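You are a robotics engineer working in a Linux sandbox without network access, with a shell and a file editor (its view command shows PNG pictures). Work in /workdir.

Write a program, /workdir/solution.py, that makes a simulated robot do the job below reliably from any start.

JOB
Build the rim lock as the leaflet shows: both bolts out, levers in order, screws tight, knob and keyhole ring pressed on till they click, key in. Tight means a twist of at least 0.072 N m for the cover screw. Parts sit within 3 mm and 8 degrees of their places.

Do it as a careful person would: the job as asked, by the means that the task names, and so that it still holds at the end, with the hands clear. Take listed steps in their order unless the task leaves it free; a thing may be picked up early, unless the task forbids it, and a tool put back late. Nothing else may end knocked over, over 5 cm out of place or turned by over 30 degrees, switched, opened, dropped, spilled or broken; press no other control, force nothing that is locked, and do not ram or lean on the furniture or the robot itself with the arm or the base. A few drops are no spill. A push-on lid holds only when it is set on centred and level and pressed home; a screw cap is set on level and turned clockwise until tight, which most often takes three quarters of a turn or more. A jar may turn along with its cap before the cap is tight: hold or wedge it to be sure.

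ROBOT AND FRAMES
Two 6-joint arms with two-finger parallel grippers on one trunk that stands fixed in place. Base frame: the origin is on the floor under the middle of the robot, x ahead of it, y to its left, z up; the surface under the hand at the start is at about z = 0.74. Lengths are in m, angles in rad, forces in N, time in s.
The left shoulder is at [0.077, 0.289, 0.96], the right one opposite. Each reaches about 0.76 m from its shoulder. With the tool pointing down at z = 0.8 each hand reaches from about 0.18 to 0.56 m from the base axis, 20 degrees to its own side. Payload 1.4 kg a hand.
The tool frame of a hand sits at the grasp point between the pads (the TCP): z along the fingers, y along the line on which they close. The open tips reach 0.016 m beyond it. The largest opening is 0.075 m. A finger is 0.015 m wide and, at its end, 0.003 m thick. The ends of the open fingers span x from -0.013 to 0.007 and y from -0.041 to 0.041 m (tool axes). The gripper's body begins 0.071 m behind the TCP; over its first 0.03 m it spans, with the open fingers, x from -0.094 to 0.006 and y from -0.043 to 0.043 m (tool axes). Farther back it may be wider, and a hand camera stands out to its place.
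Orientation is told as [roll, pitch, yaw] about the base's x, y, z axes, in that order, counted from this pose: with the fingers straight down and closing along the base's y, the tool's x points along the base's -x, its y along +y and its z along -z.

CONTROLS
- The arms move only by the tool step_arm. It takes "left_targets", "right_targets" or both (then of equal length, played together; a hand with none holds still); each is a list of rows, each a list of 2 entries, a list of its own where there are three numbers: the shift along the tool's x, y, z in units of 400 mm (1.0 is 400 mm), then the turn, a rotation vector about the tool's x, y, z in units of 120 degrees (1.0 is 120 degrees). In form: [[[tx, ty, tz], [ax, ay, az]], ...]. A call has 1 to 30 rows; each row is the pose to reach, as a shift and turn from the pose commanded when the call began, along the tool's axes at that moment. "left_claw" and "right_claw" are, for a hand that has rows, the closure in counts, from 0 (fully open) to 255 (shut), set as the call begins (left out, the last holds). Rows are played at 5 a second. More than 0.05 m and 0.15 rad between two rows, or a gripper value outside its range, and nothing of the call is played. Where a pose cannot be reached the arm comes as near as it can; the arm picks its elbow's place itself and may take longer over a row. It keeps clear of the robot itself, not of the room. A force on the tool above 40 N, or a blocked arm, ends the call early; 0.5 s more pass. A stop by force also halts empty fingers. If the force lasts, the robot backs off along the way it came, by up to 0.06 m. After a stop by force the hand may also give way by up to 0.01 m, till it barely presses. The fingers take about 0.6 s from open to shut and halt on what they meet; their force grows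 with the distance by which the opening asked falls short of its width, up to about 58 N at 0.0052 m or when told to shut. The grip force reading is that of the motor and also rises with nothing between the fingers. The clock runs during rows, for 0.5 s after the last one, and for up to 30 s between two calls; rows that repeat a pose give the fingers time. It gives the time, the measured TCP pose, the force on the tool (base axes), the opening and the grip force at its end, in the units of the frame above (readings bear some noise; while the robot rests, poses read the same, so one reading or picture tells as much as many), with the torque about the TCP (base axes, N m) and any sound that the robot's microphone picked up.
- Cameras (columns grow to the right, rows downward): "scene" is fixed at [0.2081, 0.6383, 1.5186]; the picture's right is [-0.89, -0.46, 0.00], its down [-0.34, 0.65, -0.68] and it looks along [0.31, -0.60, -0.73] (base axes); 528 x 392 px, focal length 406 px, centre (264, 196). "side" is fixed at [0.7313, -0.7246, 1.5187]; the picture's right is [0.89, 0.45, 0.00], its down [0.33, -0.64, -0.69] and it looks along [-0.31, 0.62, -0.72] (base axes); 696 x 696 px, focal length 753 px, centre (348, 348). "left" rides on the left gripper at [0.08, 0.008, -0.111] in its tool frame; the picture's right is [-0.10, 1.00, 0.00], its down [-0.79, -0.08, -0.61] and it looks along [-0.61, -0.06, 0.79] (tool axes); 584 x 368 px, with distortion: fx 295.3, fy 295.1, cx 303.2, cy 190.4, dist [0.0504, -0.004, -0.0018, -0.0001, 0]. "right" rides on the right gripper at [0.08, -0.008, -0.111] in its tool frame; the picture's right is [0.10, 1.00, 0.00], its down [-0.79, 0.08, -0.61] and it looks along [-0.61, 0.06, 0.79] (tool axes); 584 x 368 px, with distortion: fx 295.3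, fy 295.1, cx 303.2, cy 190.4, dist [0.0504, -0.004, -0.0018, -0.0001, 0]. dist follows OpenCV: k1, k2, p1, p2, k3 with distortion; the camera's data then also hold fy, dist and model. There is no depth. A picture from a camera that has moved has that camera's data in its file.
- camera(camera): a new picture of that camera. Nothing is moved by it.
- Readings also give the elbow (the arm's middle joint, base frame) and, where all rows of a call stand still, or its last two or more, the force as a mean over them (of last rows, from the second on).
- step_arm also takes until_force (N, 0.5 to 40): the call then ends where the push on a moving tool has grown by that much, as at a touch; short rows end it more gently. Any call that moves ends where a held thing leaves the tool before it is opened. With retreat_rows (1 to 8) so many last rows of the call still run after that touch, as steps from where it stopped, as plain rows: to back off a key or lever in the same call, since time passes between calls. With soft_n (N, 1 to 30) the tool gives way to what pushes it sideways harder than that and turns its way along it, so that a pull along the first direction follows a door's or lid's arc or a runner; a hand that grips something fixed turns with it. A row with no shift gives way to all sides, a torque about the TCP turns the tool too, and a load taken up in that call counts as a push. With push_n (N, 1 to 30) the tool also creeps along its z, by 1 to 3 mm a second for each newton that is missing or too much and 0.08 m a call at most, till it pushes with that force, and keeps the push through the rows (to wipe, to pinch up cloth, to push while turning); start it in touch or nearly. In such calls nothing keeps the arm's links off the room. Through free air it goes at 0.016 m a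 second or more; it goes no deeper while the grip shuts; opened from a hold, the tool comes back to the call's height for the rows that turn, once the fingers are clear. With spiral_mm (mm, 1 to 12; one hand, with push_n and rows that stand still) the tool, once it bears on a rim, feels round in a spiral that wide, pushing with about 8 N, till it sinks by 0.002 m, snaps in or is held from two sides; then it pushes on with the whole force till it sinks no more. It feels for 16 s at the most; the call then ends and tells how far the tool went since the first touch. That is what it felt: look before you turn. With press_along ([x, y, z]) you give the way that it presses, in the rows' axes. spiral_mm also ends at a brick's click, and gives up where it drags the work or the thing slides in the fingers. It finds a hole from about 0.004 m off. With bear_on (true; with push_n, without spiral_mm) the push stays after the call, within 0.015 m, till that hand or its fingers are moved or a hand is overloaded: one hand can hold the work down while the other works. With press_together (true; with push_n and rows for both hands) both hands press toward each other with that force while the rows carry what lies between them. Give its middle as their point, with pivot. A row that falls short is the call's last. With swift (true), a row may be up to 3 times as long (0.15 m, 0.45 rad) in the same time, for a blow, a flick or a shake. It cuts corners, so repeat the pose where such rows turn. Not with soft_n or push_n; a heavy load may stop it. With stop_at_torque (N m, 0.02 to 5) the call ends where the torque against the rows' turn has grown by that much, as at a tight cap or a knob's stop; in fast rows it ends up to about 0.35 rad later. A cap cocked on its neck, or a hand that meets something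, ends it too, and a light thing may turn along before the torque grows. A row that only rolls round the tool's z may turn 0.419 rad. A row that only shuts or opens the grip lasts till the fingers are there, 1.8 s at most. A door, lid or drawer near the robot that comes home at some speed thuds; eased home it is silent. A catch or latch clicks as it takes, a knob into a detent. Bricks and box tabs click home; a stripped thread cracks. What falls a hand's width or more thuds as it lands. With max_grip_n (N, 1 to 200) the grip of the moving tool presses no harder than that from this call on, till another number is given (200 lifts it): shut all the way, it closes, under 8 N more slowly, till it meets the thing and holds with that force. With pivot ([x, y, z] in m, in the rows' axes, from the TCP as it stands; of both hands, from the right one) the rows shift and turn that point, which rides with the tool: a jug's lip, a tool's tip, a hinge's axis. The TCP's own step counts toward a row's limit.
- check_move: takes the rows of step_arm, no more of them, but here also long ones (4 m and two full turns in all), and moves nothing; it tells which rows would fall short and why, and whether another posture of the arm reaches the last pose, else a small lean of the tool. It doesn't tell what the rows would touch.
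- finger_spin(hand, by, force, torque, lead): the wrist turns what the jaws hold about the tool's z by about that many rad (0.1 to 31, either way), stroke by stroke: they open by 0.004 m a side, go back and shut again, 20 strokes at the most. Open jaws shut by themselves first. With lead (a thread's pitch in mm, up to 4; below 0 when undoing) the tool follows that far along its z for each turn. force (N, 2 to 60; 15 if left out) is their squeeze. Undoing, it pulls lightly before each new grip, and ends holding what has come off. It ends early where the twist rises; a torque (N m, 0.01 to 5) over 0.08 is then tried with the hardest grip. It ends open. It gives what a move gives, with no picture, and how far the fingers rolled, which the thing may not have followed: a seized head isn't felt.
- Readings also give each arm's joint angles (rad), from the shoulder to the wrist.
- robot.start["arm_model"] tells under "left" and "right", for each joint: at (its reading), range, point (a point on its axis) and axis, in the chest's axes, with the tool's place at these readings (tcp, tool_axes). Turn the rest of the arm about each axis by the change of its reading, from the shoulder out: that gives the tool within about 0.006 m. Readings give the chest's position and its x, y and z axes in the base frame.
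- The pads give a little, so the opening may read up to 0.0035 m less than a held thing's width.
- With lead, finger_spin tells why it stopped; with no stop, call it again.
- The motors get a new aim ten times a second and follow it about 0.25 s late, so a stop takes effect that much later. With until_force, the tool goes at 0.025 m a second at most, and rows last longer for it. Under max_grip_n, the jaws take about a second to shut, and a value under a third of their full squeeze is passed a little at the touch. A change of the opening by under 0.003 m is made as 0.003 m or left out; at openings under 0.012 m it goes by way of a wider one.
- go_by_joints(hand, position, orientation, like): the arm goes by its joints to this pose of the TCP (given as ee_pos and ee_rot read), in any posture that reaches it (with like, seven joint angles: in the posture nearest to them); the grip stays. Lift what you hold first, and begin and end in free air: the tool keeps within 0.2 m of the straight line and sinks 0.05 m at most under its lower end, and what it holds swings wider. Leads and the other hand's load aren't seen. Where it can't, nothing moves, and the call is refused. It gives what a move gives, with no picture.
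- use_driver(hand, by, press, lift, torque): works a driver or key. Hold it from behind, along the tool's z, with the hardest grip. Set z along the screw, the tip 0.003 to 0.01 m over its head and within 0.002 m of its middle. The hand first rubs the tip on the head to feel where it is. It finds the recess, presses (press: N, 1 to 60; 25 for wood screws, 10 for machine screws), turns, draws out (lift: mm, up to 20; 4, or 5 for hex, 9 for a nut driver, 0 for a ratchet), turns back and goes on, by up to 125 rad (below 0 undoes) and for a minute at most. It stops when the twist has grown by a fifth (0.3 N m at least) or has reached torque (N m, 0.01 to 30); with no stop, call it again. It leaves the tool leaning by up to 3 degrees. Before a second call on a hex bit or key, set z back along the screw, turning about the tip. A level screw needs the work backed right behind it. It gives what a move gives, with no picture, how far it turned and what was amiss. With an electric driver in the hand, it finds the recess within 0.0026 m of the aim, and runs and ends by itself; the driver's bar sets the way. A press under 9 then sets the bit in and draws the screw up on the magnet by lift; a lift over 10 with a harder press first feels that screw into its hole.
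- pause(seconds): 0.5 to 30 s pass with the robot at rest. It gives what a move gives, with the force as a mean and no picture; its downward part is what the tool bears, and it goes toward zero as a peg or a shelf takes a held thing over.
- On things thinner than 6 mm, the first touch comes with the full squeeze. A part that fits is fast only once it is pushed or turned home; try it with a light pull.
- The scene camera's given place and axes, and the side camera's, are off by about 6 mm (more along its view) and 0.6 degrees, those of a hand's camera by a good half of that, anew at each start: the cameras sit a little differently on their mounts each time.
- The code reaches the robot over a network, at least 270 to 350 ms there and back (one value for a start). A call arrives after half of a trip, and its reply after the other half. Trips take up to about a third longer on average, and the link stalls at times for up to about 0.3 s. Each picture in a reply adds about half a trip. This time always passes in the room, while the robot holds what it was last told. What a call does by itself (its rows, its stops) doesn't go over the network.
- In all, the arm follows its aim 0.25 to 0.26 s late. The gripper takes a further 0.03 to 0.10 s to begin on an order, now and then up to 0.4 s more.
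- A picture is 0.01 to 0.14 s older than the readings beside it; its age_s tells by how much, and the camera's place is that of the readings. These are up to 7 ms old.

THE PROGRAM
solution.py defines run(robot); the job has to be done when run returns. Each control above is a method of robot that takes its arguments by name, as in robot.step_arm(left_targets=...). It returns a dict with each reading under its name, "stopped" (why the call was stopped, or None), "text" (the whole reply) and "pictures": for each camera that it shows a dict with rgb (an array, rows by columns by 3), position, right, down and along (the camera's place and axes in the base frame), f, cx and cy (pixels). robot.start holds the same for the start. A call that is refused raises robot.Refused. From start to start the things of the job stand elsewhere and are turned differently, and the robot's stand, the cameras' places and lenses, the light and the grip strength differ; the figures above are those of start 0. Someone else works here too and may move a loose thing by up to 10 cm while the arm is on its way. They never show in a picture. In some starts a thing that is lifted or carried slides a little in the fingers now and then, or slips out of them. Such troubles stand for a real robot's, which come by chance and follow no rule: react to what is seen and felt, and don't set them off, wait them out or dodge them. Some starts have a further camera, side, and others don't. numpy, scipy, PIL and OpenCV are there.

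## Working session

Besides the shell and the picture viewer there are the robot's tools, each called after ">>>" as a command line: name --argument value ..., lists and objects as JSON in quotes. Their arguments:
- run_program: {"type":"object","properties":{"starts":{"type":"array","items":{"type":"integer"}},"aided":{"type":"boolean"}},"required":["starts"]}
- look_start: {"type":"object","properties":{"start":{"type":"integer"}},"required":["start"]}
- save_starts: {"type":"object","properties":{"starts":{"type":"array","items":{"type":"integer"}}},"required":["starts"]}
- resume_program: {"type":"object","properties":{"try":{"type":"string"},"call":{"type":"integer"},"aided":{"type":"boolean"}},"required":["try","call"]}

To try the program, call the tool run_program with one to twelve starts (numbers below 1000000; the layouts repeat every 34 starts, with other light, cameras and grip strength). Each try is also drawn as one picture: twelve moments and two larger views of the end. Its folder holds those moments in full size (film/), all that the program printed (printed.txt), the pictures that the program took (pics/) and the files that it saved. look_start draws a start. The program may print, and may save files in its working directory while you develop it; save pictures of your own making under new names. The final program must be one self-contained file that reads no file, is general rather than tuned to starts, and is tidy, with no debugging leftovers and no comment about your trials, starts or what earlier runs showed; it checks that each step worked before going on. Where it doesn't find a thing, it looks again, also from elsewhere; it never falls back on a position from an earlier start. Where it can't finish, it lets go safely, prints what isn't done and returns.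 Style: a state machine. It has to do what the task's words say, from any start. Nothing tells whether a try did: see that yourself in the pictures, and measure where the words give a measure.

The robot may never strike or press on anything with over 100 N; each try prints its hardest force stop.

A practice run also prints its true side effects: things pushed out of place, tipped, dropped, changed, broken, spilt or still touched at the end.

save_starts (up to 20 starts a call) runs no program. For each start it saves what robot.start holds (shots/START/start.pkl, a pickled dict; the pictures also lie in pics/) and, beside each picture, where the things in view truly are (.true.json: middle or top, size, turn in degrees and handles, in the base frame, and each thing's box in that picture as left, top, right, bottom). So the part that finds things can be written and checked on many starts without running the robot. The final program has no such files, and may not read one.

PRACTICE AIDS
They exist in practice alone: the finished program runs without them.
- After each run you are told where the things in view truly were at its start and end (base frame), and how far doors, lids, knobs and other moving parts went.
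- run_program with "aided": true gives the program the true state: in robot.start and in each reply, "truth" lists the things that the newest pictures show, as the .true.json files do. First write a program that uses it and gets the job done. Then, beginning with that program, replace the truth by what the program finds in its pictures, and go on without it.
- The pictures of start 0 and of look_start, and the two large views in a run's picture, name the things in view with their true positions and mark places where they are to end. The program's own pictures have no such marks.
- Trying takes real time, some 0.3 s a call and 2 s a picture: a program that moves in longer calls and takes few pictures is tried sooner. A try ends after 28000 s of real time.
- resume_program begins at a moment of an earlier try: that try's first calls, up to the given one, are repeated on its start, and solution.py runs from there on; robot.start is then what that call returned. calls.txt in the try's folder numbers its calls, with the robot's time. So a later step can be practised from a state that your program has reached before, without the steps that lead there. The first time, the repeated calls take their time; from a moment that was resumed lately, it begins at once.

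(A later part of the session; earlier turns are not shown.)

```bash
cd /workdir; cat src/k_hold.py src/k_hunt.py src/k_screw.py
```

```text
# ---------------------------------------------------------------- a part in a hand

def track(match, guess, frame, doubt, *searches):
    """Score and pose of a thing that most likely lies at the guess, but may have moved within some ranges."""
    spreads = (1.5, 1, 0.7, 0.7)
    near = match.refine(guess, frame, doubt, spreads)
    best = match.score(near), near
    bar = 1.15 * best[0] + 0.03
    for ranges in searches:
        far = match.refine(match.search(guess, frame, *ranges), frame, 3 * doubt, spreads)
        if (score := match.score(far)) > bar:
            best, bar = (score, far), score
    return best


class Hold:
    """A part between the fingers of one hand."""
    SPOTS = np.dstack(np.meshgrid(steps(4, 0.25), steps(4, 0.25)))
    SWINGS, BEARING, TURNING = (2.0, 3.5, 5.0, 5.0), 0.4, 1.15

    def __init__(self, bench, arm, part, grip, where):
        """Shuts the fingers on a part that is at `where`."""
        self.bench, self.arm, self.part, self.grip = bench, arm, part, grip
        off = inv(arm.tool) @ where @ grip.tool
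        self.in_hand = self.seat = pose(off[:3, 3] * (1, 0, 1), rot(rotvec(off[:3, :3]) * Y)) @ inv(grip.tool)
        arm.clicked = part.fast = False
        self.centre_search((0, 0))
        if grip.width < 13:
            arm.set_opening(0, 3)
        arm.set_opening(0)

    def bear(self):
        self.arm.load, self.arm.weight = apply(self.in_hand, self.part.shape.some(200)), self.part.weight

    @property
    def where(self):
        return self.arm.tool @ self.in_hand

    @property
    def firm(self):
        return max(0.85 * self.grip.width - 3, 0.6) < self.arm.opening < self.grip.width + 2

    def tool_for(self, where):
        return where @ inv(self.in_hand)

    def inspect(self, view):
        """Measures how the part sits in the fingers, starting from where it was last seen to come to rest."""
        tool, where = self.arm.tool, self.arm.tool @ self.seat
        up = (where[:3, :3] @ self.part.home[2, :3]) if self.grip.final else Z
        frame = pose(apply(tool, Z * 10), np.c_[unit(np.cross(tool[:3, 1], up)), tool[:3, 1],
                                                unit(np.cross(np.cross(tool[:3, 1], up), tool[:3, 1]))])
        large = self.part.shape.radius > 20
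        slips = [(steps(6, 1), steps(1, 1), steps(6, 2), [0], steps(12, 2), steps(2, 2)),
                 (steps(2, 1), steps(1, 1), steps(2, 2), [0], steps(6, 2), steps(20, 1))] if large else []
        score, where = track(self.bench.match([view], self.part, where), where, frame,
                             sigmas((0.7, 0.4, 0.6), (0.7, 1.5, 1.5)), *slips)
        self.in_hand = inv(tool) @ where
        shift, angle = self.part.apart(self.seat, self.in_hand)
        if large and (shift > 1.5 or angle > 2.5):
            self.seat = self.in_hand
        self.part.where = None
        self.bear()
        return score

    # ---- feeling it into its place

    def offset(self, home):
        return apply(self.where, self.part.tip) - apply(home, self.part.tip)

    def centre_search(self, spot):
        """Sets how likely the way in is to lie at each of the spots."""
        self.belief = 1 / (1 + ((self.SPOTS - spot) ** 2).sum(-1) / 4) ** 2

    def stir(self, home, spot, heights, swings, forces):
        """Circles about a spot at some heights, twisting a little and bearing down, and tells where the part ends up."""
        part, arm, phases = self.part, self.arm, self.TURNING * np.arange(len(heights))
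        tip = apply(home, part.tip)
        twist = min(0.8 / np.linalg.norm((apply(home, part.shape.skin) - tip)[:, :2], axis=1).max(), 0.09) / 4
        tools = [self.tool_for(nudged(home, np.r_[spot + swing * np.array([np.cos(phase), np.sin(phase)]),
                                                  height, 0, 0, twist * swing * np.sin(0.7 * phase)], tip))
                 for height, swing, phase in zip(heights, swings, phases)]
        arm.rock(arm.aims_for([arm.tool, *tools], np.r_[0, forces], apply(self.in_hand, part.tip)))
        return self.offset(home)

    def tap(self, home, spot, rim, swing):
        """Comes down on a rim, and slides over it in a widening spiral with a light load."""
        rows = np.arange(28)
        return self.stir(home, spot, rim + np.interp(rows, (0, 2, 20, 27), (3, -1, -1, -2.5)),
                         np.interp(rows, (1, 18, 21, 27), (0, swing, swing, 0)),
                         np.interp(rows, (0, 2, 20, 27), (0, self.BEARING, self.BEARING, 1)))

    def push(self, home, start):
        rows = np.arange(10)
        return self.stir(home, start[:2], np.interp(rows, (-1, 4), (start[2], max(start[2] - 6, self.part.drop))),
                         np.interp(rows, (-1, 3, 9), (0, 1.5, 0)), np.interp(rows, (2, 8), (0, 1)))

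    def feel_in(self, home):
        """Works the part down as far as it goes, trying again beside where it is held up, and tells whether it is in."""
        part, height = self.part, self.part.entry
        for swing in self.SWINGS:
            spot = self.SPOTS.reshape(-1, 2)[ndimage.gaussian_filter(self.belief, 2).argmax()]
            at = self.tap(home, spot, height, swing)
            if height - at[2] > 4:
                self.centre_search(at[:2])
            while height - at[2] > 1.5 and at[2] > part.drop + 0.5:
                height, at = at[2], self.push(home, at)
            if (height := at[2]) < part.enough:
                return True
            self.belief *= 1 - 0.6 * np.exp(-((self.SPOTS - spot) ** 2).sum(-1) / swing) * (swing > 2)
        return False

    def line_up(self, home):
        """Shifts a bolt, which is free to slide in its place, till it stands out as far as it should."""
        for _ in range(5):
            if abs(short := 0.4 - self.offset(home) @ home[:3, 0]) < 0.7:
                break
            goal = shifted(self.arm.tool, short * home[:3, 0] - Z)
            self.arm.ease(*glide(shifted(goal, 5 * Z), goal, 2.0, True), force=0.5)

    def let_go(self, way):
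        """Opens the fingers as far as there is room, and takes them away."""
        arm = self.arm
        self.part.where, self.part.fast = self.where, arm.clicked
        arm.play([arm.reading] * 2)
        openings = np.minimum(self.grip.width + np.arange(RELEASE, 12, 1.5), WIDEST)
        room = gaps(hand_at(arm.tool[None], openings), self.bench.others(self.part)).min(1)
        arm.set_opening(openings[np.argmax(np.minimum(room, (openings - self.grip.width) / 2))])
        arm.unload()
        arm.move(shifted(arm.tool, way), 8.0)


# ---------------------------------------------------------------- looking for a part that has gone astray

def novelty(view, before):
    """From 0 to 1, how much each pixel differs from an earlier picture from the same place, shadows aside."""
    now = view.tints(0.9)
    then = sample(before.tints(0.9), before.project(view.ground(TABLE + 20)))
    then += np.median((now - then)[::4, ::4], axis=(0, 1))
    low, high = (spread(then, np.ones((3, 3), np.uint8)) for spread in (cv2.erode, cv2.dilate))
    change = np.maximum(np.maximum(now - high, (low - now) * np.float32([0.25, 1, 1])), 0)
    return ramp(np.linalg.norm(change / (0.2, 0.06, 0.06), axis=2), 0.4, 1.1)


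def jostled(poses, centre, spread, rng):
    """The poses, each shifted and turned at random about a point of the thing."""
    twists = rng.normal(size=(len(poses), 6)) * spread * (rng.random((len(poses), 6)) < 0.6)
    result = poses.copy()
    result[:, :3, :3] = rot(twists[:, 3:]) @ poses[:, :3, :3]
    result[:, :3, 3] += twists[:, :3] + (poses - result)[:, :3, :3] @ centre
    return result


class Hunt:
    """Looks for a part that may lie anywhere and anyhow, by its colour and by what has changed on the bench."""
    POINTS = 300

    def __init__(self, bench, part, leniency=1.0):
        self.bench, self.part, self.leniency = bench, part, leniency
        self.views, self.revisited, self.tried = [], {}, []

    # ---- pictures

    def add(self, view, before=None):
        """Works out, from -1 to 1, how much each pixel of a picture speaks for the part."""
        bench, part = self.bench, self.part
        view.materials = materials(view)
        table, free, own = (view.materials[name] / np.float32(255) for name in ("table", "free", part.colour))
        table *= 1 - own * (part.colour == "green")
        unlike = [thing for thing in bench.things if part.colour in ("red", "green", "blue") or (
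            thing is not bench.case and part.colour in ("brass", "yellow") and thing.colour in ("dark", "steel"))]
        known = silhouette(view, bench.others(part), 2) | (bench.clutter.gap(view.ground(TABLE + 3)) < 3)
        pro, con = np.where(known, own * ~silhouette(view, bench.others(part, *unlike), 2), 1 - table), table
        if before:
            stale = [(thing.shape, then) for thing, then in before.scene.items()
                     if then is not None and (thing is part or not np.array_equal(then, thing.where))]
            stale += [(thing.shape, thing.where) for thing, then in before.scene.items()
                      if thing.where is not None and thing is not part and not np.array_equal(then, thing.where)]
            fresh, changed = ~silhouette(view, stale, 3), novelty(view, before)
            pro = np.where(fresh, changed * (1 - table), pro)
            con = np.maximum(con, fresh * (1 - 0.7 * own))
        view.signs = (free * (pro - (1 - pro) * con)).astype(np.float32)
        view.materials["sought"] = (127.5 + 127.5 * view.signs).astype(np.uint8)
        self.views.append(view)
        return view

    def revisit(self, before):
        if before not in self.revisited:
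            view = self.bench.look_from(before.arm, before.arm.true_pose(before.reading))
            self.revisited[before] = self.add(self.bench.register(view) if before in self.bench.lock_views else view, before)
        return self.revisited[before]

    # ---- poses

    def agreement(self, views, where):
        """From -1 to 1, how much the pixels that a pose covers speak for the part."""
        points, others = apply(where, (self.part.mark or self.part.shape).some(self.POINTS)), self.bench.others(self.part)
        signs = np.concatenate([sample(view.signs, view.project(points))[view.sees(points + Z, others)] for view in views])
        return signs.sum() / (len(signs) + 10)

    def room(self, points):
        return np.minimum(gaps(points, self.bench.others(self.part)), points[..., 2] - TABLE)

    def likelihood(self, views, poses):
        """How well each pose covers the signs of the part, and rests on something without sinking into it."""
        shape = self.part.shape
        points = apply_each(poses, shape.some(self.POINTS))
        cell, covered = 1.3 * np.sqrt(shape.area / self.POINTS), 0.0
        for view in views:
            uv = view.project(points)
            size = cell * view.focal[0] / np.linalg.norm(points[0, 0] - view.eye)
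            cells = (uv // size).astype(int) % 32 @ (32, 1) + 1024 * np.arange(len(poses))[:, None]
            covered += (sample(view.signs, uv) / np.bincount(cells.ravel())[cells]).sum(1)
        room = self.room(points[:, :100] + Z)
        return covered * cell ** 2 / (shape.area / 4 * len(views)) - 2 * (room < 0).mean(1) - 0.03 * room.min(1).clip(2)

    def rough_poses(self, views, spot):
        """A few unlike poses near a spot that suit the signs, by random search."""
        part, shape, rng = self.part, self.part.shape, np.random.default_rng(0)
        square = np.tile(Rotation.create_group("O").as_matrix(), (100, 1, 1))
        turns = np.concatenate([Rotation.random(1200, random_state=0).as_matrix(),
                                spun(2, rng.uniform(0, 2 * np.pi, len(square)))[:, :3, :3] @ square])
        poses = np.array([lying(shape, r, TABLE) for r in turns])
        poses[:, :2, 3] += spot[:2] + rng.normal(size=(len(poses), 2)) * (4 + shape.radius / 5)
        poses[:, 2, 3] += rng.uniform(-0.3, 1, len(poses)).clip(0) * min(self.bench.roof(spot[None])[0] - TABLE, 45)
        scores = np.concatenate([self.likelihood(views, some) for some in np.array_split(poses, 4)])
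        for count, scale in zip(np.geomspace(120, 24, 22).astype(int), np.geomspace(1, 0.1, 22)):
            best = np.argsort(-scores)[:count]
            tries = jostled(np.repeat(poses[best], 9, 0), shape.centre, scale * sigmas(6 + shape.radius / 6, 25), rng)
            tries[::9] = poses[best]
            results = self.likelihood(views, tries).reshape(count, 9)
            poses, scores = tries[results.argmax(1) + 9 * np.arange(count)], results.max(1)
        unlike = []
        for where in poses[np.argsort(-scores)]:
            if all(np.dot(part.apart(where, other), (3, 1)) > 14 for other in unlike):
                unlike.append(where)
        middle = pose(shape.centre)
        flips = [unlike[0] @ middle @ pose(r=turn(axis, 180)) @ inv(middle) for axis in (X, Y, Z)]
        return unlike[:6] + flips

    def settled(self, views, where):
        """Slides a pose along the line of sight till it rests on something, since pictures tell distances poorly."""
        points, slides = apply(where, self.part.shape.skin), steps(10, 0.5)
        sight = unit(sum(unit(view.eye - points.mean(0)) for view in views))
        room = self.room(points + slides[:, None, None] * sight).min(1)
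        return shifted(where, sight * slides[np.argmin(np.abs(room - 0.3).clip(0.6) + np.abs(slides) / 4)])

    def polished(self, views, where):
        """Score and mean pose of the fits to each picture by itself, since each camera may be a little off."""
        centre = self.part.shape.centre
        matches = [self.bench.match([view], self.part, where) for view in views]
        fits = [match.refine(where, pose(apply(where, centre)), sigmas((1.5, 1.5, 0.5), 1.5)) for match in matches]
        twist = np.mean([twist_between(where, fit, centre) for fit in fits], axis=0)
        return np.mean([match.score(fit) for match, fit in zip(matches, fits)]), nudged(where, twist, apply(where, centre))

    def fit(self, views, guess):
        match, frame = self.bench.match(views, self.part, guess), pose(apply(guess, self.part.shape.centre), guess[:3, :3])
        swing = steps(1, 1) * min(8.0, 200 / self.part.shape.radius)
        found = match.search(guess, frame, *[steps(3, 1.5)] * 3, swing, swing, swing)
        found = match.refine(match.refine(found, frame, sigmas(2, 4)), frame, sigmas(2, 4), (1, 0.7, 0.7))
        resting, floating = self.polished(views, self.settled(views, found)), self.polished(views, found)
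        return resting if resting[0] > 0.85 * floating[0] else floating

    def convincing(self, score, agreement):
        return score > self.leniency * self.part.least_score and agreement > self.leniency * 0.3 - 0.2

    def examine(self, spot):
        """Takes a close look at a spot, and tells whether the part is there."""
        bench, part = self.bench, self.part
        self.tried.append(spot)
        close = [self.add(bench.register(view) if bench.over_lock(spot, 70) else view) for view in bench.look_twice(spot)]
        if not close:
            return False
        if bench.over_lock(spot, 40):
            close += map(self.revisit, bench.lock_views)
        views = list(dict.fromkeys(close + best_views(list(self.revisited.values()), part.shape, pose(spot), [], 2)))
        home, guesses = bench.case.where @ part.home, self.rough_poses(views, spot)
        guesses += [home] if bench.over_lock(spot, 0) else [part.nearest_rest(guess) for guess in guesses[:1] + guesses[-3:]]
        fits = [self.fit(close, guess) for guess in guesses]
        merits = ([score + 0.06 * (part.rests_at(where, 3) or part.apart(where, home)[0] < 3) for score, where in fits]
                  + 0.2 * self.likelihood(views, np.array([where for _, where in fits])))
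        score, where = fits[merits.argmax()]
        if not self.convincing(score, self.agreement(views, where)):
            return False
        part.lay(where, 2.5)
        return True

    # ---- searches

    def suspects(self, last):
        """The spots at which the pictures show signs of the part, the likeliest first."""
        shape, chart = self.part.shape, Chart(self.revisited.values(), TABLE + 12, [], "sought")
        size = (3 + shape.radius / 2.5) / Chart.CELL
        shares = cv2.GaussianBlur(chart.looks[0].clip(0), (0, 0), size) * 2 * np.pi * (size * Chart.CELL) ** 2 / (shape.area / 6)
        peaks = (shares == ndimage.maximum_filter(shares, int(3 * size))) & (shares > 0.15)
        ranks = np.abs(np.log(shares[peaks])) + np.linalg.norm((chart.cells[peaks] - last)[:, :2], axis=1) / 150
        return [spot for spot in chart.cells[peaks][np.argsort(ranks)]
                if all(np.linalg.norm(spot - other) > 15 for other in self.tried)]

    def search(self, befores, last):
        for before in befores:
            self.revisit(before)
        return any(self.examine(spot) for spot in self.suspects(last)[:3])

    def find(self, last):
        """Looks near where the part was last, then all over the bench, and then once more from other places."""
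        bench, self.part.where = self.bench, None
        near = best_views(bench.bench_views, COVER, flat(*last[:2], TABLE), [], 2)
        first = bench.lock_views + near[:1] if bench.over_lock(last, 90) else near
        if self.search(first, last) or self.search(bench.lock_views + bench.bench_views, last):
            return True
        return bench.identify(self.part, bench.look_round())

    def at_home(self):
        """Looks at the lock from two sides, and tells whether the part is in its place."""
        bench, part = self.bench, self.part
        views, home = [self.revisit(before) for before in bench.lock_views], bench.case.where @ part.home
        score, part.where = track(bench.match(views, part, home), home, pose(apply(home, part.shape.centre)),
                                  sigmas((1, 1, 1), (1.5, 1.5, 2)), (steps(6, 1), steps(6, 1), steps(3, 3), [0], [0], steps(9, 3)))
        return self.convincing(score, self.agreement(views, part.where)) and part.is_in(home)


# ---------------------------------------------------------------- turning a screw with the fingers

class Spinner:
    """One hand, upright over a screw that stands in its hole."""
    YAWS = np.arange(360, -360, -7.5)
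    PITCH, TIGHT = 0.7, 0.1
    OPEN, SHUT = 19.0, 6.5

    def __init__(self, bench, screw):
        self.bench, self.screw = bench, screw
        self.home = bench.case.where @ screw.home
        self.arm = bench.use(max(bench.arms, key=lambda arm: len(self.sweep(arm))))
        self.yaws = self.sweep(self.arm)
        if len(self.yaws) < 8:
            raise Setback(f"no hand can turn the {screw.name}")

    def tools(self, yaws):
        """Poses with the fingertips round the head, just above the cover."""
        return np.array([pose(apply(self.home, Z * 31), turn(Z, yaw) @ HAND_DOWN) for yaw in yaws])

    def sweep(self, arm):
        """The longest clockwise run of yaws that an arm can go through."""
        tools = self.tools(self.YAWS)
        runs, count = ndimage.label(np.minimum(arm.leeway(tools), arm.leeway(moved(tools, 18 * Z))) > 3)
        return max((self.YAWS[runs == k + 1] for k in range(count)), key=len, default=[])

    def measure(self):
        """Looks at the screw, and tells how far it stands above its seat."""
        self.arm.set_opening(self.OPEN)
        self.arm.travel(shifted(self.tools(self.yaws)[0], 14 * Z))
        view = self.arm.look()
        self.home = self.bench.sight_lock(view) @ self.screw.home
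        guess = shifted(self.home, Z * (self.screw.where - self.home)[2, 3])
        score, self.screw.where = track(Match([view], SCREW, self.bench.others(self.screw)), guess, self.home,
                                        sigmas((0.4, 0.4, 2), (3, 3, 0.1)), ([0], [0], steps(8, 1), [0], [0], [0]))
        if score < 0.22:
            raise Setback(f"the {self.screw.name} is not in its hole")
        return (self.screw.where - self.home)[2, 3]

    def run_down(self, depth):
        """Turns the screw in, stroke by stroke, by about that depth or till it grows stiff."""
        arm, tools = self.arm, self.tools(self.yaws)
        aims = arm.aims_for(tools)
        arm.land(tools[0], Z, 10)
        start = arm.aim
        for _ in range(int(depth / self.PITCH * len(self.YAWS) / 2 / len(aims)) + 1):
            start = shifted(start, 0.7 * twist_between(arm.tool, tools[0], TIPS)[:3])
            arm.set_opening(self.SHUT)
            gripped = arm.opening > self.SHUT + 0.3
            stiff = gripped and not arm.try_play(aims, stop_at_torque=self.TIGHT + 0.04)
            arm.set_opening(self.OPEN)
            if stiff or not gripped:
                break
            arm.play([shifted(aim, 4 * Z) for aim in (*aims[::-3], start, start)], swift=True)
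            arm.play([shifted(start, 2 * Z), start])
        arm.move(shifted(arm.tool, 14 * Z))

    def tighten(self):
        """Turns on with the wrist's own feel for the twist, and tells whether that rose to the full torque at once."""
        arm = self.arm
        arm.land(self.tools(self.yaws)[0], Z, 10)
        arm.take(arm.robot.finger_spin(hand=arm.side, by=2.0, force=20, torque=self.TIGHT, lead=self.PITCH))
        rolled = re.search(r"fingers rolled: (-?[\d.]+)", arm.reply["text"])
        tight = "rose to the torque" in arm.reply["text"] and bool(rolled) and abs(float(rolled[1])) < 0.8
        arm.lose_aim()
        arm.move(shifted(arm.tool, 16 * Z))
        return tight
```

```bash
cd /workdir; cat src/l_job.py; cat dev/wrap.py; cat dev/x9.py
```

```text
# ---------------------------------------------------------------- the job

class Job:
    """The state machine. Each state is a method that returns the next one, or None at the end."""
    PATIENCE = 12

    def __init__(self, robot):
        self.robot = robot
        self.bench = Bench([Arm(robot, side) for side in ("right", "left")])
        self.part = self.plan = self.hold = None
        self.last_seen = np.array([400.0, 0.0, TABLE])
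        self.setbacks = 0

    def step(self, state):
        """Runs one state. A setback leads to recovery, and too many with one part to giving up."""
        try:
            return state()
        except (Setback, ValueError, self.robot.Refused) as setback:
            print(f"{state.__name__}: {setback}")
            self.setbacks += 1
            return self.recover if self.setbacks <= self.PATIENCE else self.give_up

    @property
    def home(self):
        return self.bench.case.where @ self.part.home

    @property
    def leniency(self):
        """With each setback, a little less has to show of a part for it to count as seen."""
        return max(0.9 ** self.setbacks, 0.6)

    # ---- getting hold of a part

    def survey(self):
        for arm in self.bench.arms:
            arm.park()
        self.bench.survey()
        return self.next_part

    def next_part(self):
        self.part = next((part for part in self.bench.parts if not part.fitted), None)
        return self.finish if not self.part else self.find if self.part.where is None else self.choose

    def sighted(self, view):
        """Corrects the pose of the lying part by a close picture, and tells whether that shows it."""
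        part = self.part
        doubt = sigmas((1.5, 1.5, 1), (2, 2, 3)) if part.tumbled else sigmas((1.5, 1.5, 0.5), (0.3, 0.3, 3))
        yaws = [0] if part.is_round(part.where) else steps(9, 3)
        score, where = track(self.bench.match([view], part, part.where), part.at_rest(part.where), pose(part.middle),
                             doubt, (steps(7, 1), steps(7, 1), [0], [0], [0], yaws))
        if score > self.leniency * part.least_score:
            part.where = where
        return part.where is where

    def confirm(self, view):
        if not self.sighted(view):
            raise Setback(f"the {self.part.name} is not where it was")

    def choose(self):
        self.plan = Planner(self.bench, self.part).best()
        if not np.isfinite(self.plan.cost):
            raise Setback(f"no hand can get at the {self.part.name}")
        return self.pick if self.plan.drag is None else self.drag

    def drag(self):
        arm, part, grip = self.bench.use(self.plan.arm), self.part, self.plan.grip
        arm.set_opening(grip.width)
        arm.travel(shifted(part.where @ grip.tool, 20 * Z))
        self.confirm(arm.look())
        arm.move(shifted(part.where @ grip.tool, 3 * Z), 4.0)
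        arm.drag(self.plan.drag)
        part.where = shifted(part.where, self.plan.drag)
        self.setbacks += 1
        return self.find if self.setbacks <= self.PATIENCE else self.give_up

    def pick(self):
        arm, part, grip = self.bench.use(self.plan.arm), self.part, self.plan.grip
        way = way_in(part.where @ grip.tool)
        arm.set_opening(grip.width + grip.slack + 6)
        arm.travel(shifted(part.where @ grip.tool, 45 * way))
        self.confirm(arm.look())
        arm.set_opening(grip.width + grip.slack)
        arm.ease(shifted(part.where @ grip.tool, 18 * way))
        self.confirm(arm.look())
        arm.land(part.where @ grip.tool, way, 12, hand_at(part.where @ grip.tool, grip.width)[:, 2].min() < TABLE + 1)
        self.take_hold(arm, grip, part.where)
        self.hold.inspect(arm.look())
        arm.move(shifted(arm.tool, 45 * Z), 8.0)
        self.see_held()
        return self.fit if self.plan.stop is None else self.hand_over if self.plan.taker else self.set_down

    def take_hold(self, arm, grip, where):
        hold = Hold(self.bench, arm, self.part, grip, where)
        if not hold.firm:
            raise Setback(f"the fingers missed the {self.part.name}")
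        self.hold = hold

    def see_held(self):
        """Looks at the part in the fingers, and returns the picture."""
        view = self.hold.arm.look()
        if not self.hold.firm or self.hold.inspect(view) < 0.8 * self.leniency * self.part.least_score:
            raise Setback(f"the {self.part.name} is not in the fingers as it should be")
        return view

    def let_go(self, way):
        hold, self.hold = self.hold, None
        hold.let_go(way)

    def set_down(self):
        hold, stop, part = self.hold, self.plan.stop, self.part
        self.bench.use(hold.arm).travel(hold.tool_for(shifted(stop, 35 * Z)))
        hold.inspect(hold.arm.look())
        hold.arm.ease(*[hold.tool_for(shifted(stop, height * Z)) for height in (7, 5, 3, 1, 0, -1, -1.5)], force=0.6)
        self.let_go(40 * way_in(hold.arm.tool))
        part.lay(part.where, 5)
        return self.choose if not part.tumbled and self.sighted(hold.arm.look()) else self.find

    def hand_over(self):
        giving, taker, grip, part = self.hold, self.plan.taker, self.plan.taker_grip, self.part
        giver = giving.arm
        giver.travel(giving.tool_for(self.plan.stop))
        self.see_held()
        taker.set_opening(grip.width + grip.slack)
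        where = giving.where
        taker.travel(where @ grip.tool @ pose(-45 * Z))
        fingers = [(shape, giver.tool @ place) for shape, place in hand_shapes(giver.opening)]
        for back in (18, 0):
            match = Match([taker.look()], part.shape, fingers, part.cue)
            frame = pose(apply(where, part.shape.centre), taker.tool[:3, :3])
            _, where = track(match, where, frame, sigmas(1.2, 1), (steps(5, 1), steps(5, 1), [0], [0], [0], steps(3, 3)))
            taker.land(where @ grip.tool @ pose(-back * Z), -taker.tool[:3, 2], 10)
        self.take_hold(taker, grip, where)
        giving.let_go(-45 * giver.tool[:3, 2])
        giver.park()
        self.see_held()
        return self.fit

    # ---- putting it in

    def sight_home(self):
        view = self.see_held()
        return self.bench.sight_lock(view, (self.part.shape, self.hold.where)) @ self.part.home

    def fit(self):
        hold, part, arm = self.hold, self.part, self.hold.arm
        if not Planner(self.bench, part).face_home(hold):
            raise Setback(f"the {part.name} sits badly in the fingers")
        arm.travel(hold.tool_for(shifted(self.home, Z * (part.entry + 18))))
        home = self.sight_home()
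        for _ in range(4):
            arm.ease(hold.tool_for(shifted(home, Z * (part.entry + 7))))
            home = self.sight_home()
            if hold.feel_in(home):
                if part.slides:
                    hold.line_up(home)
                self.let_go(Z * (part.entry + 22))
                part.where = shifted(self.home, Z * (4 if part.finish == "screw" else 0))
                return self.fasten
        raise Setback(f"the {part.name} would not go in")

    def fasten(self):
        if self.part.fast or not self.part.finish:
            return self.check
        return self.screw_down if self.part.finish == "screw" else self.press_home

    def press_home(self):
        part = self.part
        plan = Planner(self.bench, part).for_pressing()
        if not np.isfinite(plan.cost):
            raise Setback(f"no hand can press the {part.name} on")
        arm, grip = self.bench.use(plan.arm), plan.grip
        arm.set_opening(grip.width + grip.slack)
        arm.travel(shifted(self.home @ grip.tool, 25 * Z))
        home = shifted(self.bench.sight_lock(arm.look()) @ part.home, Z)
        arm.land(home @ grip.tool, Z, 12)
        self.take_hold(arm, grip, home)
        arm.press()
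        if not arm.clicked:
            raise Setback(f"the {part.name} did not click")
        self.let_go(Z * (part.entry + 22))
        return self.check

    def screw_down(self):
        spinner = Spinner(self.bench, self.part)
        height = spinner.measure()
        for _ in range(7):
            spinner.run_down(max(height, 1.0))
            height = spinner.measure()
            if height < 2 and spinner.tighten():
                self.part.fast = True
                return self.check
        raise Setback(f"the {self.part.name} would not tighten")

    def check(self):
        hunt = Hunt(self.bench, self.part, self.leniency)
        if not hunt.at_home():
            raise Setback(f"the {self.part.name} is not seen in its place")
        return self.accept(hunt)

    def accept(self, hunt):
        """Notes the part as fitted, and how the lock looks with it."""
        self.part.where, self.part.fitted = self.home, True
        self.bench.lock_views = [hunt.revisit(before).keep(self.bench.things) for before in self.bench.lock_views]
        self.plan, self.setbacks = None, 0
        return self.next_part

    # ---- setbacks

    def recover(self):
        """Gets the empty hands clear. A part that is still held is set down, and any other is looked for."""
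        if self.plan:
            self.part.failed_grips += [grip.tool for grip in (self.plan.grip, self.plan.taker_grip) if grip]
            self.plan = None
        if self.hold:
            self.hold.arm.take(self.robot.pause(seconds=1))
            if not self.hold.firm:
                self.part.where, self.hold = self.hold.where, None
        for arm in self.bench.arms:
            if not arm.parked and not (self.hold and self.hold.arm is arm):
                arm.withdraw()
        if self.part:
            return self.put_back if self.hold else self.find
        return self.next_part if self.bench.lock_views else self.survey

    def put_back(self):
        self.plan = Plan(stop=Planner(self.bench, self.part).way_down(self.hold))
        return self.set_down

    def find(self):
        part = self.part
        if part.where is not None:
            self.last_seen = part.middle
        hunt = Hunt(self.bench, part, self.leniency)
        if not hunt.find(self.last_seen):
            raise Setback(f"the {part.name} was not found")
        if not part.is_in(self.home):
            return self.choose
        return self.fasten if part.finish and not part.fast else self.accept(hunt)

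    def give_up(self):
        """Sets down what is held, gets the hands clear and says what is left to do."""
        if self.hold and self.step(self.put_back) == self.set_down:
            self.step(self.set_down)
        self.hold = None
        self.step(self.recover)
        self.step(self.finish)
        print("Not done:", ", ".join(part.name for part in self.bench.parts if not part.fitted) or "parking the hands")

    def finish(self):
        for arm in self.bench.arms:
            arm.park()


def run(robot):
    job = Job(robot)
    state = job.survey
    while state:
        state = job.step(state)


# ================================================================ development wrapper
import zlib, pickle, time, io, os, traceback
VERBOSE = False
class Tap:
    def __init__(s, robot, calls=0): s.r, s.start, s.calls, s.t, s.last = robot, robot.start, calls, 0.0, None
    def __getattr__(s, name):
        def call(**kw):
            out = getattr(s.r, name)(**kw); s.calls += 1; s.t = out.get('time', s.t); s.last = out
            odd = [l for l in out.get('text', '').split('\n') if l and not l.startswith(('left_', 'right_', 'chest', 'time', 'stops so far', 'left joints allow', 'right joints allow'))]
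            if odd and name != 'camera': say('   <%s %s> %s' % (name, {k: v for k, v in kw.items() if 'targets' not in k and k != 'press_along'}, ' | '.join(odd)[:500]), {k: out[k] for k in out if 'sound' in k})
            return out
        return call
_LOG = open('log.txt', 'w'); _EV = open('events.pkl', 'wb'); _TAP = [None]; _JOB = [None]; _N = [0]
def say(*a):
    t = _TAP[0]; print('%4d %6.1f' % (t.calls, t.t), *a, file=_LOG, flush=True)
def f1(v): return '[' + ' '.join('%.1f' % x for x in v) + ']'
def tw(t): return f1(t[:3]) + f1(np.degrees(t[3:]))
def _name(shape): return next((k for k, v in globals().items() if v is shape), None)
def _rec(v): return dict(vid=v.vid, origin=getattr(v, 'origin', None), picture=dict(v.picture, rgb=None), camera=v.camera, side=v.arm.side, opening=v.opening, mount=v.arm.mount, reading=v.reading)
def _vid(v):
    pickle.dump(('view', _rec(v)), _EV); return v.vid
_look = Arm.look
def look(self):
    v = _look(self); v.vid, v.opening = _TAP[0].calls, self.opening; return v
Arm.look = look
_scene = lambda d: {t.name: w for t, w in d.items()}
_add, _examine, _convincing, _suspects = Hunt.add, Hunt.examine, Hunt.convincing, Hunt.suspects
def add(self, view, before=None):
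    pickle.dump(('add', self.part.name, _vid(view), before and _vid(before), before and _scene(before.scene), {t.name: t.where for t in self.bench.things}, _TAP[0].calls), _EV); _EV.flush()
    return _add(self, view, before)
def examine(self, spot):
    say('   EXAMINE', f1(spot)); self.fits = []; r = _examine(self, spot)
    pickle.dump(('examine', self.part.name, [v.vid for v in self.views], spot, self.part.where, self.fits, _TAP[0].calls), _EV); _EV.flush()
    say('   fits', ' '.join('%.2f' % s for s, _ in self.fits), 'views', [v.vid for v in self.views], '->', r, r and (f1(self.part.middle), 'tumbled' * self.part.tumbled, 'up', np.round(self.part.where[2, :3], 2))); return r
_hfit = Hunt.fit
def hfit(self, views, guess):
    r = _hfit(self, views, guess); self.fits.append(r); return r
def convincing(self, score, agreement):
    say('   CONVINCING', self.part.name, 'score %.2f agreement %.2f' % (score, agreement)); return _convincing(self, score, agreement)
def suspects(self, last):
    r = _suspects(self, last); say('   suspects', *[f1(s[:2]) for s in r[:6]], 'last', f1(last)); return r
Hunt.add, Hunt.examine, Hunt.convincing, Hunt.suspects, Hunt.fit = add, examine, convincing, suspects, hfit
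_step = Job.step
def step(self, state):
    def traced():
        try: return state()
        except Exception as e:
            say('SETBACK', state.__name__, self.part and self.part.name, repr(e) if isinstance(e, Setback) else traceback.format_exc()); raise
    traced.__name__ = state.__name__
    return _step(self, traced)
Job.step = step
_press = Arm.press
def press(self):
    t = self.tool; _press(self); say('    pressed', self.clicked, tw(twist_between(t, self.tool, 10 * Z)))
Arm.press = press
_tp = Arm.try_play
def try_play(self, aims, **k):
    r = _tp(self, aims, **k); F = np.array(self.reply[self.side + '_wrist_force'])
    if np.linalg.norm(F) > 12: say('      force', f1(F))
    return r
Arm.try_play = try_play
def _fit(kind, views, shape, others, guess, found, score):
    ids = [_vid(v) for v in views]
    pickle.dump(('fit', kind, ids, _name(shape), [(_name(s), w) for s, w in others], guess, found, score, _TAP[0].calls), _EV); _EV.flush()
    say('   %s v%s %s score %.2f moved %s' % (kind, ids, _name(shape), score, tw(twist_between(guess, found, shape.centre))))
_track = track
def track(match, guess, *a):
    s, f = _track(match, guess, *a); _fit('track', match.views, match.shape, match.others, guess, f, s); return s, f
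_ease = Arm.ease
def ease(self, target, *onward, **k):
    _ease(self, target, *onward, **k); say('      ease', 'onward' * bool(onward), tw(twist_between((target, *onward)[-1], self.tool, TIPS)))
Arm.ease = ease
_land = Arm.land
def land(self, target, *a):
    c = _TAP[0].calls; _land(self, target, *a); say('    landed in', _TAP[0].calls - c, tw(twist_between(target, self.tool, 16 * Z)), a[2:] and a[2])
Arm.land = land
_tap, _push, _feel, _line = Hold.tap, Hold.push, Hold.feel_in, Hold.line_up
def tap(self, home, spot, rim, swing):
    r = _tap(self, home, spot, rim, swing); say('     tap', f1(spot), 'rim %.1f swing %.1f' % (rim, swing), '->', f1(r)); return r
def push(self, home, start):
    r = _push(self, home, start); say('     push ->', f1(r)); return r
def feel_in(self, home):
    c = _TAP[0].calls; r = _feel(self, home); say('    FEEL', self.part.name, r, 'calls', _TAP[0].calls - c, tw(twist_between(home, self.where, self.part.tip))); return r
def line_up(self, home):
    c = _TAP[0].calls; _line(self, home); say('    lined up in', _TAP[0].calls - c, f1(self.offset(home) @ home[:3, :3]))
Hold.tap, Hold.push, Hold.feel_in, Hold.line_up = tap, push, feel_in, line_up
_travel = Arm.travel
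def travel(self, target):
    t = _TAP[0].t; _travel(self, target); say('    travel %s %.1f s' % (self.side, _TAP[0].t - t), tw(twist_between(target, self.tool, (0, 0, 0))))
Arm.travel = travel
_so = Arm.set_opening
def set_opening(self, width, *a):
    t = self.tool; _so(self, width, *a); say('    opening %s %.1f -> %.1f' % (self.side, width, self.opening), 'tool went', f1((self.tool - t)[:3, 3]))
Arm.set_opening = set_opening
_cb = colour_balance
def colour_balance(rgb): return np.ones(3, np.float32) if rgb is None else _cb(rgb)
KEEP = ('where', 'tumbled', 'fitted', 'failed_grips', 'fast')
def snapshot(job, state):
    b = job.bench; things = b.things
    d = dict(start=dict(_TAP[0].start), state=state.__name__, part=job.part and job.part.name, calls=_TAP[0].calls,
             arms=[{k: v for k, v in vars(a).items() if k not in ('robot', 'linkage', 'reply', 'ground')} for a in b.arms],
             things={t.name: {k: getattr(t, k) for k in KEEP if hasattr(t, k)} for t in things},
             bench={k: v for k, v in vars(b).items() if k in ('rounds',)}, clutter=b.clutter and vars(b.clutter))
    if d['clutter'] and not os.path.exists('clutter.pkl'): pickle.dump({k: v if k == 'low' else np.clip(v, 0, 40).astype(np.int8) for k, v in d['clutter'].items()}, open('clutter.pkl', 'wb'))
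    d['clutter'] = bool(d['clutter']); d['job'] = dict(last_seen=job.last_seen, setbacks=job.setbacks)
    d['refs'] = {k: [dict(_rec(v), scene=_scene(v.scene)) for v in getattr(b, k)] for k in ('bench_views', 'lock_views')}
    d['start']['pictures'] = {k: dict(p, rgb=None) for k, p in d['start']['pictures'].items()}
    grip = lambda g: g and vars(g); side = lambda a: a and b.arms.index(a)
    if job.plan: p = job.plan; d['plan'] = (p.cost, side(p.arm), grip(p.grip), p.stop, side(p.taker), grip(p.taker_grip), p.drag)
    if job.hold: h = job.hold; d['hold'] = (side(h.arm), grip(h.grip), {k: v for k, v in vars(h).items() if k not in ('bench', 'arm', 'part', 'grip')})
    os.makedirs('snap', exist_ok=True); pickle.dump(d, open('snap/%d.pkl' % d['calls'], 'wb'))
def restore(d, tap):
    tap.start, tap.calls = d['start'], d['calls']; job = Job(tap); b = job.bench
    for a, v in zip(b.arms, d['arms']): vars(a).update(v)
    for t in b.things: vars(t).update(d["things"].get(t.name, {}))
    vars(b).update(d['bench'])
    if d['clutter']: b.clutter = Clutter.__new__(Clutter); vars(b.clutter).update(d['clutter'])
    for a in b.arms:
        if b.clutter: a.ground = b
    vars(job).update(d.get('job', {}))
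    for k, recs in d.get('refs', {}).items():
        for r in recs:
            v = View(dict(r['picture'], rgb=cv2.imdecode(r['jpg'], 1)), r['camera']); v.arm = next(a for a in b.arms if a.side == r['side'])
            v.balance = v.arm.balance; v.vid, v.origin, v.opening, v.reading, v.shapes = r['vid'], r['origin'], r['opening'], r['reading'], hand_shapes(r['opening'])
            v.hand = [(s, inv(v.arm.mount) @ w) for s, w in v.shapes]; v.scene = {t: r["scene"].get(t.name) for t in b.things}; getattr(b, k).append(v)
    b.views = list(b.bench_views)
    job.part = d['part'] and b.named[d['part']]
    grip = lambda g: g and Grip(**{'slack': 8.0, **g}); arm = lambda k: None if k is None else b.arms[k]
    if 'plan' in d: p = d['plan']; job.plan = Plan(p[0], arm(p[1]), grip(p[2]), p[3], arm(p[4]), grip(p[5]), *p[6:])
    if 'hold' in d:
        h = job.hold = Hold.__new__(Hold); h.bench, h.arm, h.part, h.grip = b, arm(d['hold'][0]), job.part, grip(d['hold'][1]); vars(h).update(d['hold'][2])
    return job, getattr(job, d['state'])
def run(robot):
    tap = _TAP[0] = Tap(robot); Tap.Refused = robot.Refused; t0 = time.time()
    if RESUME: job, state = restore(pickle.loads(zlib.decompress(__import__('base64').b85decode(RESUME))), tap)
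    else: job = Job(tap); state = job.survey
    _JOB[0] = job
    if START_STATE: state = getattr(job, START_STATE)
    while state:
        snapshot(job, state); name = state.__name__
        if STOP(job, name): break
        say('==', name, job.part and job.part.name, '(real %.0f s, cpu %.0f s)' % (time.time() - t0, time.process_time()))
        try:
            state = job.step(state) if hasattr(job, 'step') else state()
        except Exception as e:
            say(traceback.format_exc()); print('EXC', name, job.part and job.part.name, repr(e)); break
        if name == 'choose' and job.plan and job.plan.arm:
            p = job.plan; tilt = lambda T: '%.0f°' % np.degrees(np.arccos(-T[2, 2]))
            say('   plan', p.arm.side, 'cost %.1f' % p.cost, 'width', p.grip.width, 'at', f1(job.part.middle), 'tilt', tilt(job.part.where @ p.grip.tool), 'drag ' + f1(p.drag) if p.drag is not None else 'handover' if p.taker else 'relay to ' + f1(p.stop[:3, 3]) if p.stop is not None else 'direct')
    print('calls', tap.calls, 'sim %.0f' % tap.t, 'real %.0f' % (time.time() - t0), 'fitted', sum(p.fitted for p in job.bench.parts))

def screw_down(self):
    self.part.fast = True; return self.check
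Job.screw_down = screw_down
```

```bash
cd /workdir; cat tools/sub.py tools/plans.py tools/snap.py; cat tools/steel.py; ls tools; ls runs 2>/dev/null | tail -30; cat /tmp/s1.txt /tmp/s2.txt | wc -l
```

```text
def sub(f,a,b):
    f='/workdir/src/'+f if '/' not in f else f
    s=open(f).read(); assert s.count(a)==1,(f,a,s.count(a)); open(f,'w').write(s.replace(a,b))
def cut(f,start,end,new):
    """replaces from `start` up to (not including) `end`"""
    f='/workdir/src/'+f if '/' not in f else f
    s=open(f).read(); assert s.count(start)==1,(f,start,s.count(start)); i=s.index(start); j=s.index(end,i+1) if end else len(s); open(f,'w').write(s[:i]+new+s[j:])
import sys; sys.path.insert(0,'/workdir/tools')
from snap import *
for n in map(int,sys.argv[1:]):
    B=layout(n); out=[]; t0=time.time()
    for p in B.parts:
        if p.where is not None:
            try:
                pl=Planner(B,p).best()
                if not np.isfinite(pl.cost): raise Setback()
                kind='D%s'%pl.drag[:2].round() if pl.drag is not None else 'H' if pl.taker else 'R' if pl.stop is not None else ''
                out.append('%s:%s%s%.0f'%(p.name[:3],pl.arm.side[0],kind,pl.cost))
            except Setback as e: out.append(p.name[:3]+':XXX'); why(B,p)
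        p.where=B.case.where@p.home
    print(n,' '.join(out),'%.0fs'%(time.time()-t0),flush=True)
from layouts import *
def load_snap(run,call):
    d=pickle.load(open(f'/workdir/runs/{run}/snap/{call}.pkl','rb')); r=R(); r.start=d['start']; job=Job(r); b=job.bench
    for a,v in zip(b.arms,d['arms']): vars(a).update(v)
    for t in b.things: vars(t).update(d["things"].get(t.name,{}))
    if d['clutter'] is True: d['clutter']=__import__('oldclutter').upgrade(pickle.load(open(f'/workdir/runs/{run}/clutter.pkl','rb')))
    if d['clutter']: b.clutter=Clutter.__new__(Clutter); vars(b.clutter).update(d['clutter'])
    for a in b.arms:
        if b.clutter: a.ground=b
    job.d=d; return job
def why(B,p):
    P=Planner(B,p)
    for arm in B.arms:
        T=p.where@P.tools; rise=30*way_in(T); ok=np.isfinite(P.own); n0=ok.sum(); l0=arm.leeway(T); l1=arm.leeway(moved(T,rise))
        ok0=ok&(l0>2); ok&=np.isfinite(P.reach_costs(arm,T,rise)); pts=hand_at(T,P.widths+P.slacks)
        ok2=ok&((pts[...,2]-MARGIN).min(1)>TABLE-.5); ok3=ok2&(B.clutter.leaflet_gap(pts)>MARGIN).all(1)&(platform_gap(pts)>25).all(1); c=P.pick_costs(arm,p.where)
        print(' ',p.name,p.middle.round(),arm.side,'own',n0,'reach',ok0.sum(),ok.sum(),'table',ok2.sum(),'leaflet',ok3.sum(),'free',np.isfinite(c).sum(),'home',np.isfinite(P.home[arm]).sum(),'best leeway %.1f'%np.where(np.isfinite(P.own),l0,-9).max())
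"""features of the steel parts' candidates"""
from finder import *
out=[]
for run in sys.argv[2:]:
    try: B=load(run)
    except Exception as e: print(run,'ERR',repr(e)); continue
    P,N=truths(run,B)
    for name in ('key','spring','first screw'):
        p=B.named[name]; keep={t:t.where for t in B.things}
        for n in ('key','spring','first screw','second screw')[('key','spring','first screw').index(name):]: B.named[n].where=None
        known=B.others(p); rest=p.rests[0]; middle=pose(apply(rest,p.shape.centre)*(1,1,0))
        for tag,views in (('wide',B.bench_views),('all',B.views)):
            chart=Chart(views,TABLE+apply(rest,p.shape.centre)[2],known,'steel','table')
            for suit,place in likely_places(p,rest,views,known,7):
                chosen=best_views(views,p.shape,place@rest,known,3)
                if not chosen: continue
                s,found=max((fit_lying(p,place@middle@flat(0,0,0,flip)@inv(middle)@rest,chosen,known) for flip in (0,180)),key=lambda f:f[0])
                c=apply(found,p.shape.centre); i,j=np.rint((place[:2,3]-chart.low)/2).astype(int)
                inner,outer=next(stencils(p.shape,rest,[heading(place[:3,0])])); h=len(inner)//2
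                L=np.pad(chart.looks,((0,0),(h,h),(h,h)))[:,i:i+2*h+1,j:j+2*h+1]
                each=[]
                for cue in ('tint','shade'):
                    r=[]
                    for v in chosen:
                        m=Match([v],p.shape,known,cue); w=m.refine(found,pose(c),sigmas((1.5,1.5,0.5),(0.3,0.3,3))); r.append(m.score(w))
                    each.append(r)
                out.append(dict(run=run,name=name,tag=tag,at=c[:2].round(),err=min(np.linalg.norm(c[:2]-q) for q in P[name]) if P[name] else -1,suit=suit,inside=(L[0]*inner).sum(),around=(L[1]*outer).sum(),joint=s,tint=each[0],shade=each[1],dist=[np.linalg.norm(v.eye-c) for v in chosen],overlap=(gaps(apply(found,p.shape.some(100)),known)<0.5).mean()))
        for t,w in keep.items(): t.where=w
    pickle.dump(out,open(sys.argv[1],'wb')); print(run,flush=True)
athome.py
ba.py
cache.py
calfit.py
cands.py
dimfit.py
dry.py
dryall.py
ev.py
finder.py
fing.py
fitparts.py
handfit.py
handfit2.py
hunt.py
jumps.py
kinfit.py
lands.py
layouts.py
lib.py
mk.py
mont.py
near.py
offline.py
oldclutter.py
ortho.py
picfile.py
picks.py
plans.py
resnap.py
resurvey.py
scores.py
sfm.py
snap.py
stack.py
stats.py
steel.py
story.py
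sub.py
surveyed.py
truth.py
036_start110
036_start111
036_start112
036_start113
037_start102
037_start113
038_start102
038_start105
038_start113
039_start105
040_start114
040_start115
040_start116
040_start117
040_start118
040_start119
040_start120
040_start121
040_start122
040_start123
044_start119
044_start120
044_start123
044_start125
044_start126
044_start127
044_start128
044_start130
044_start131
044_start132
26
```

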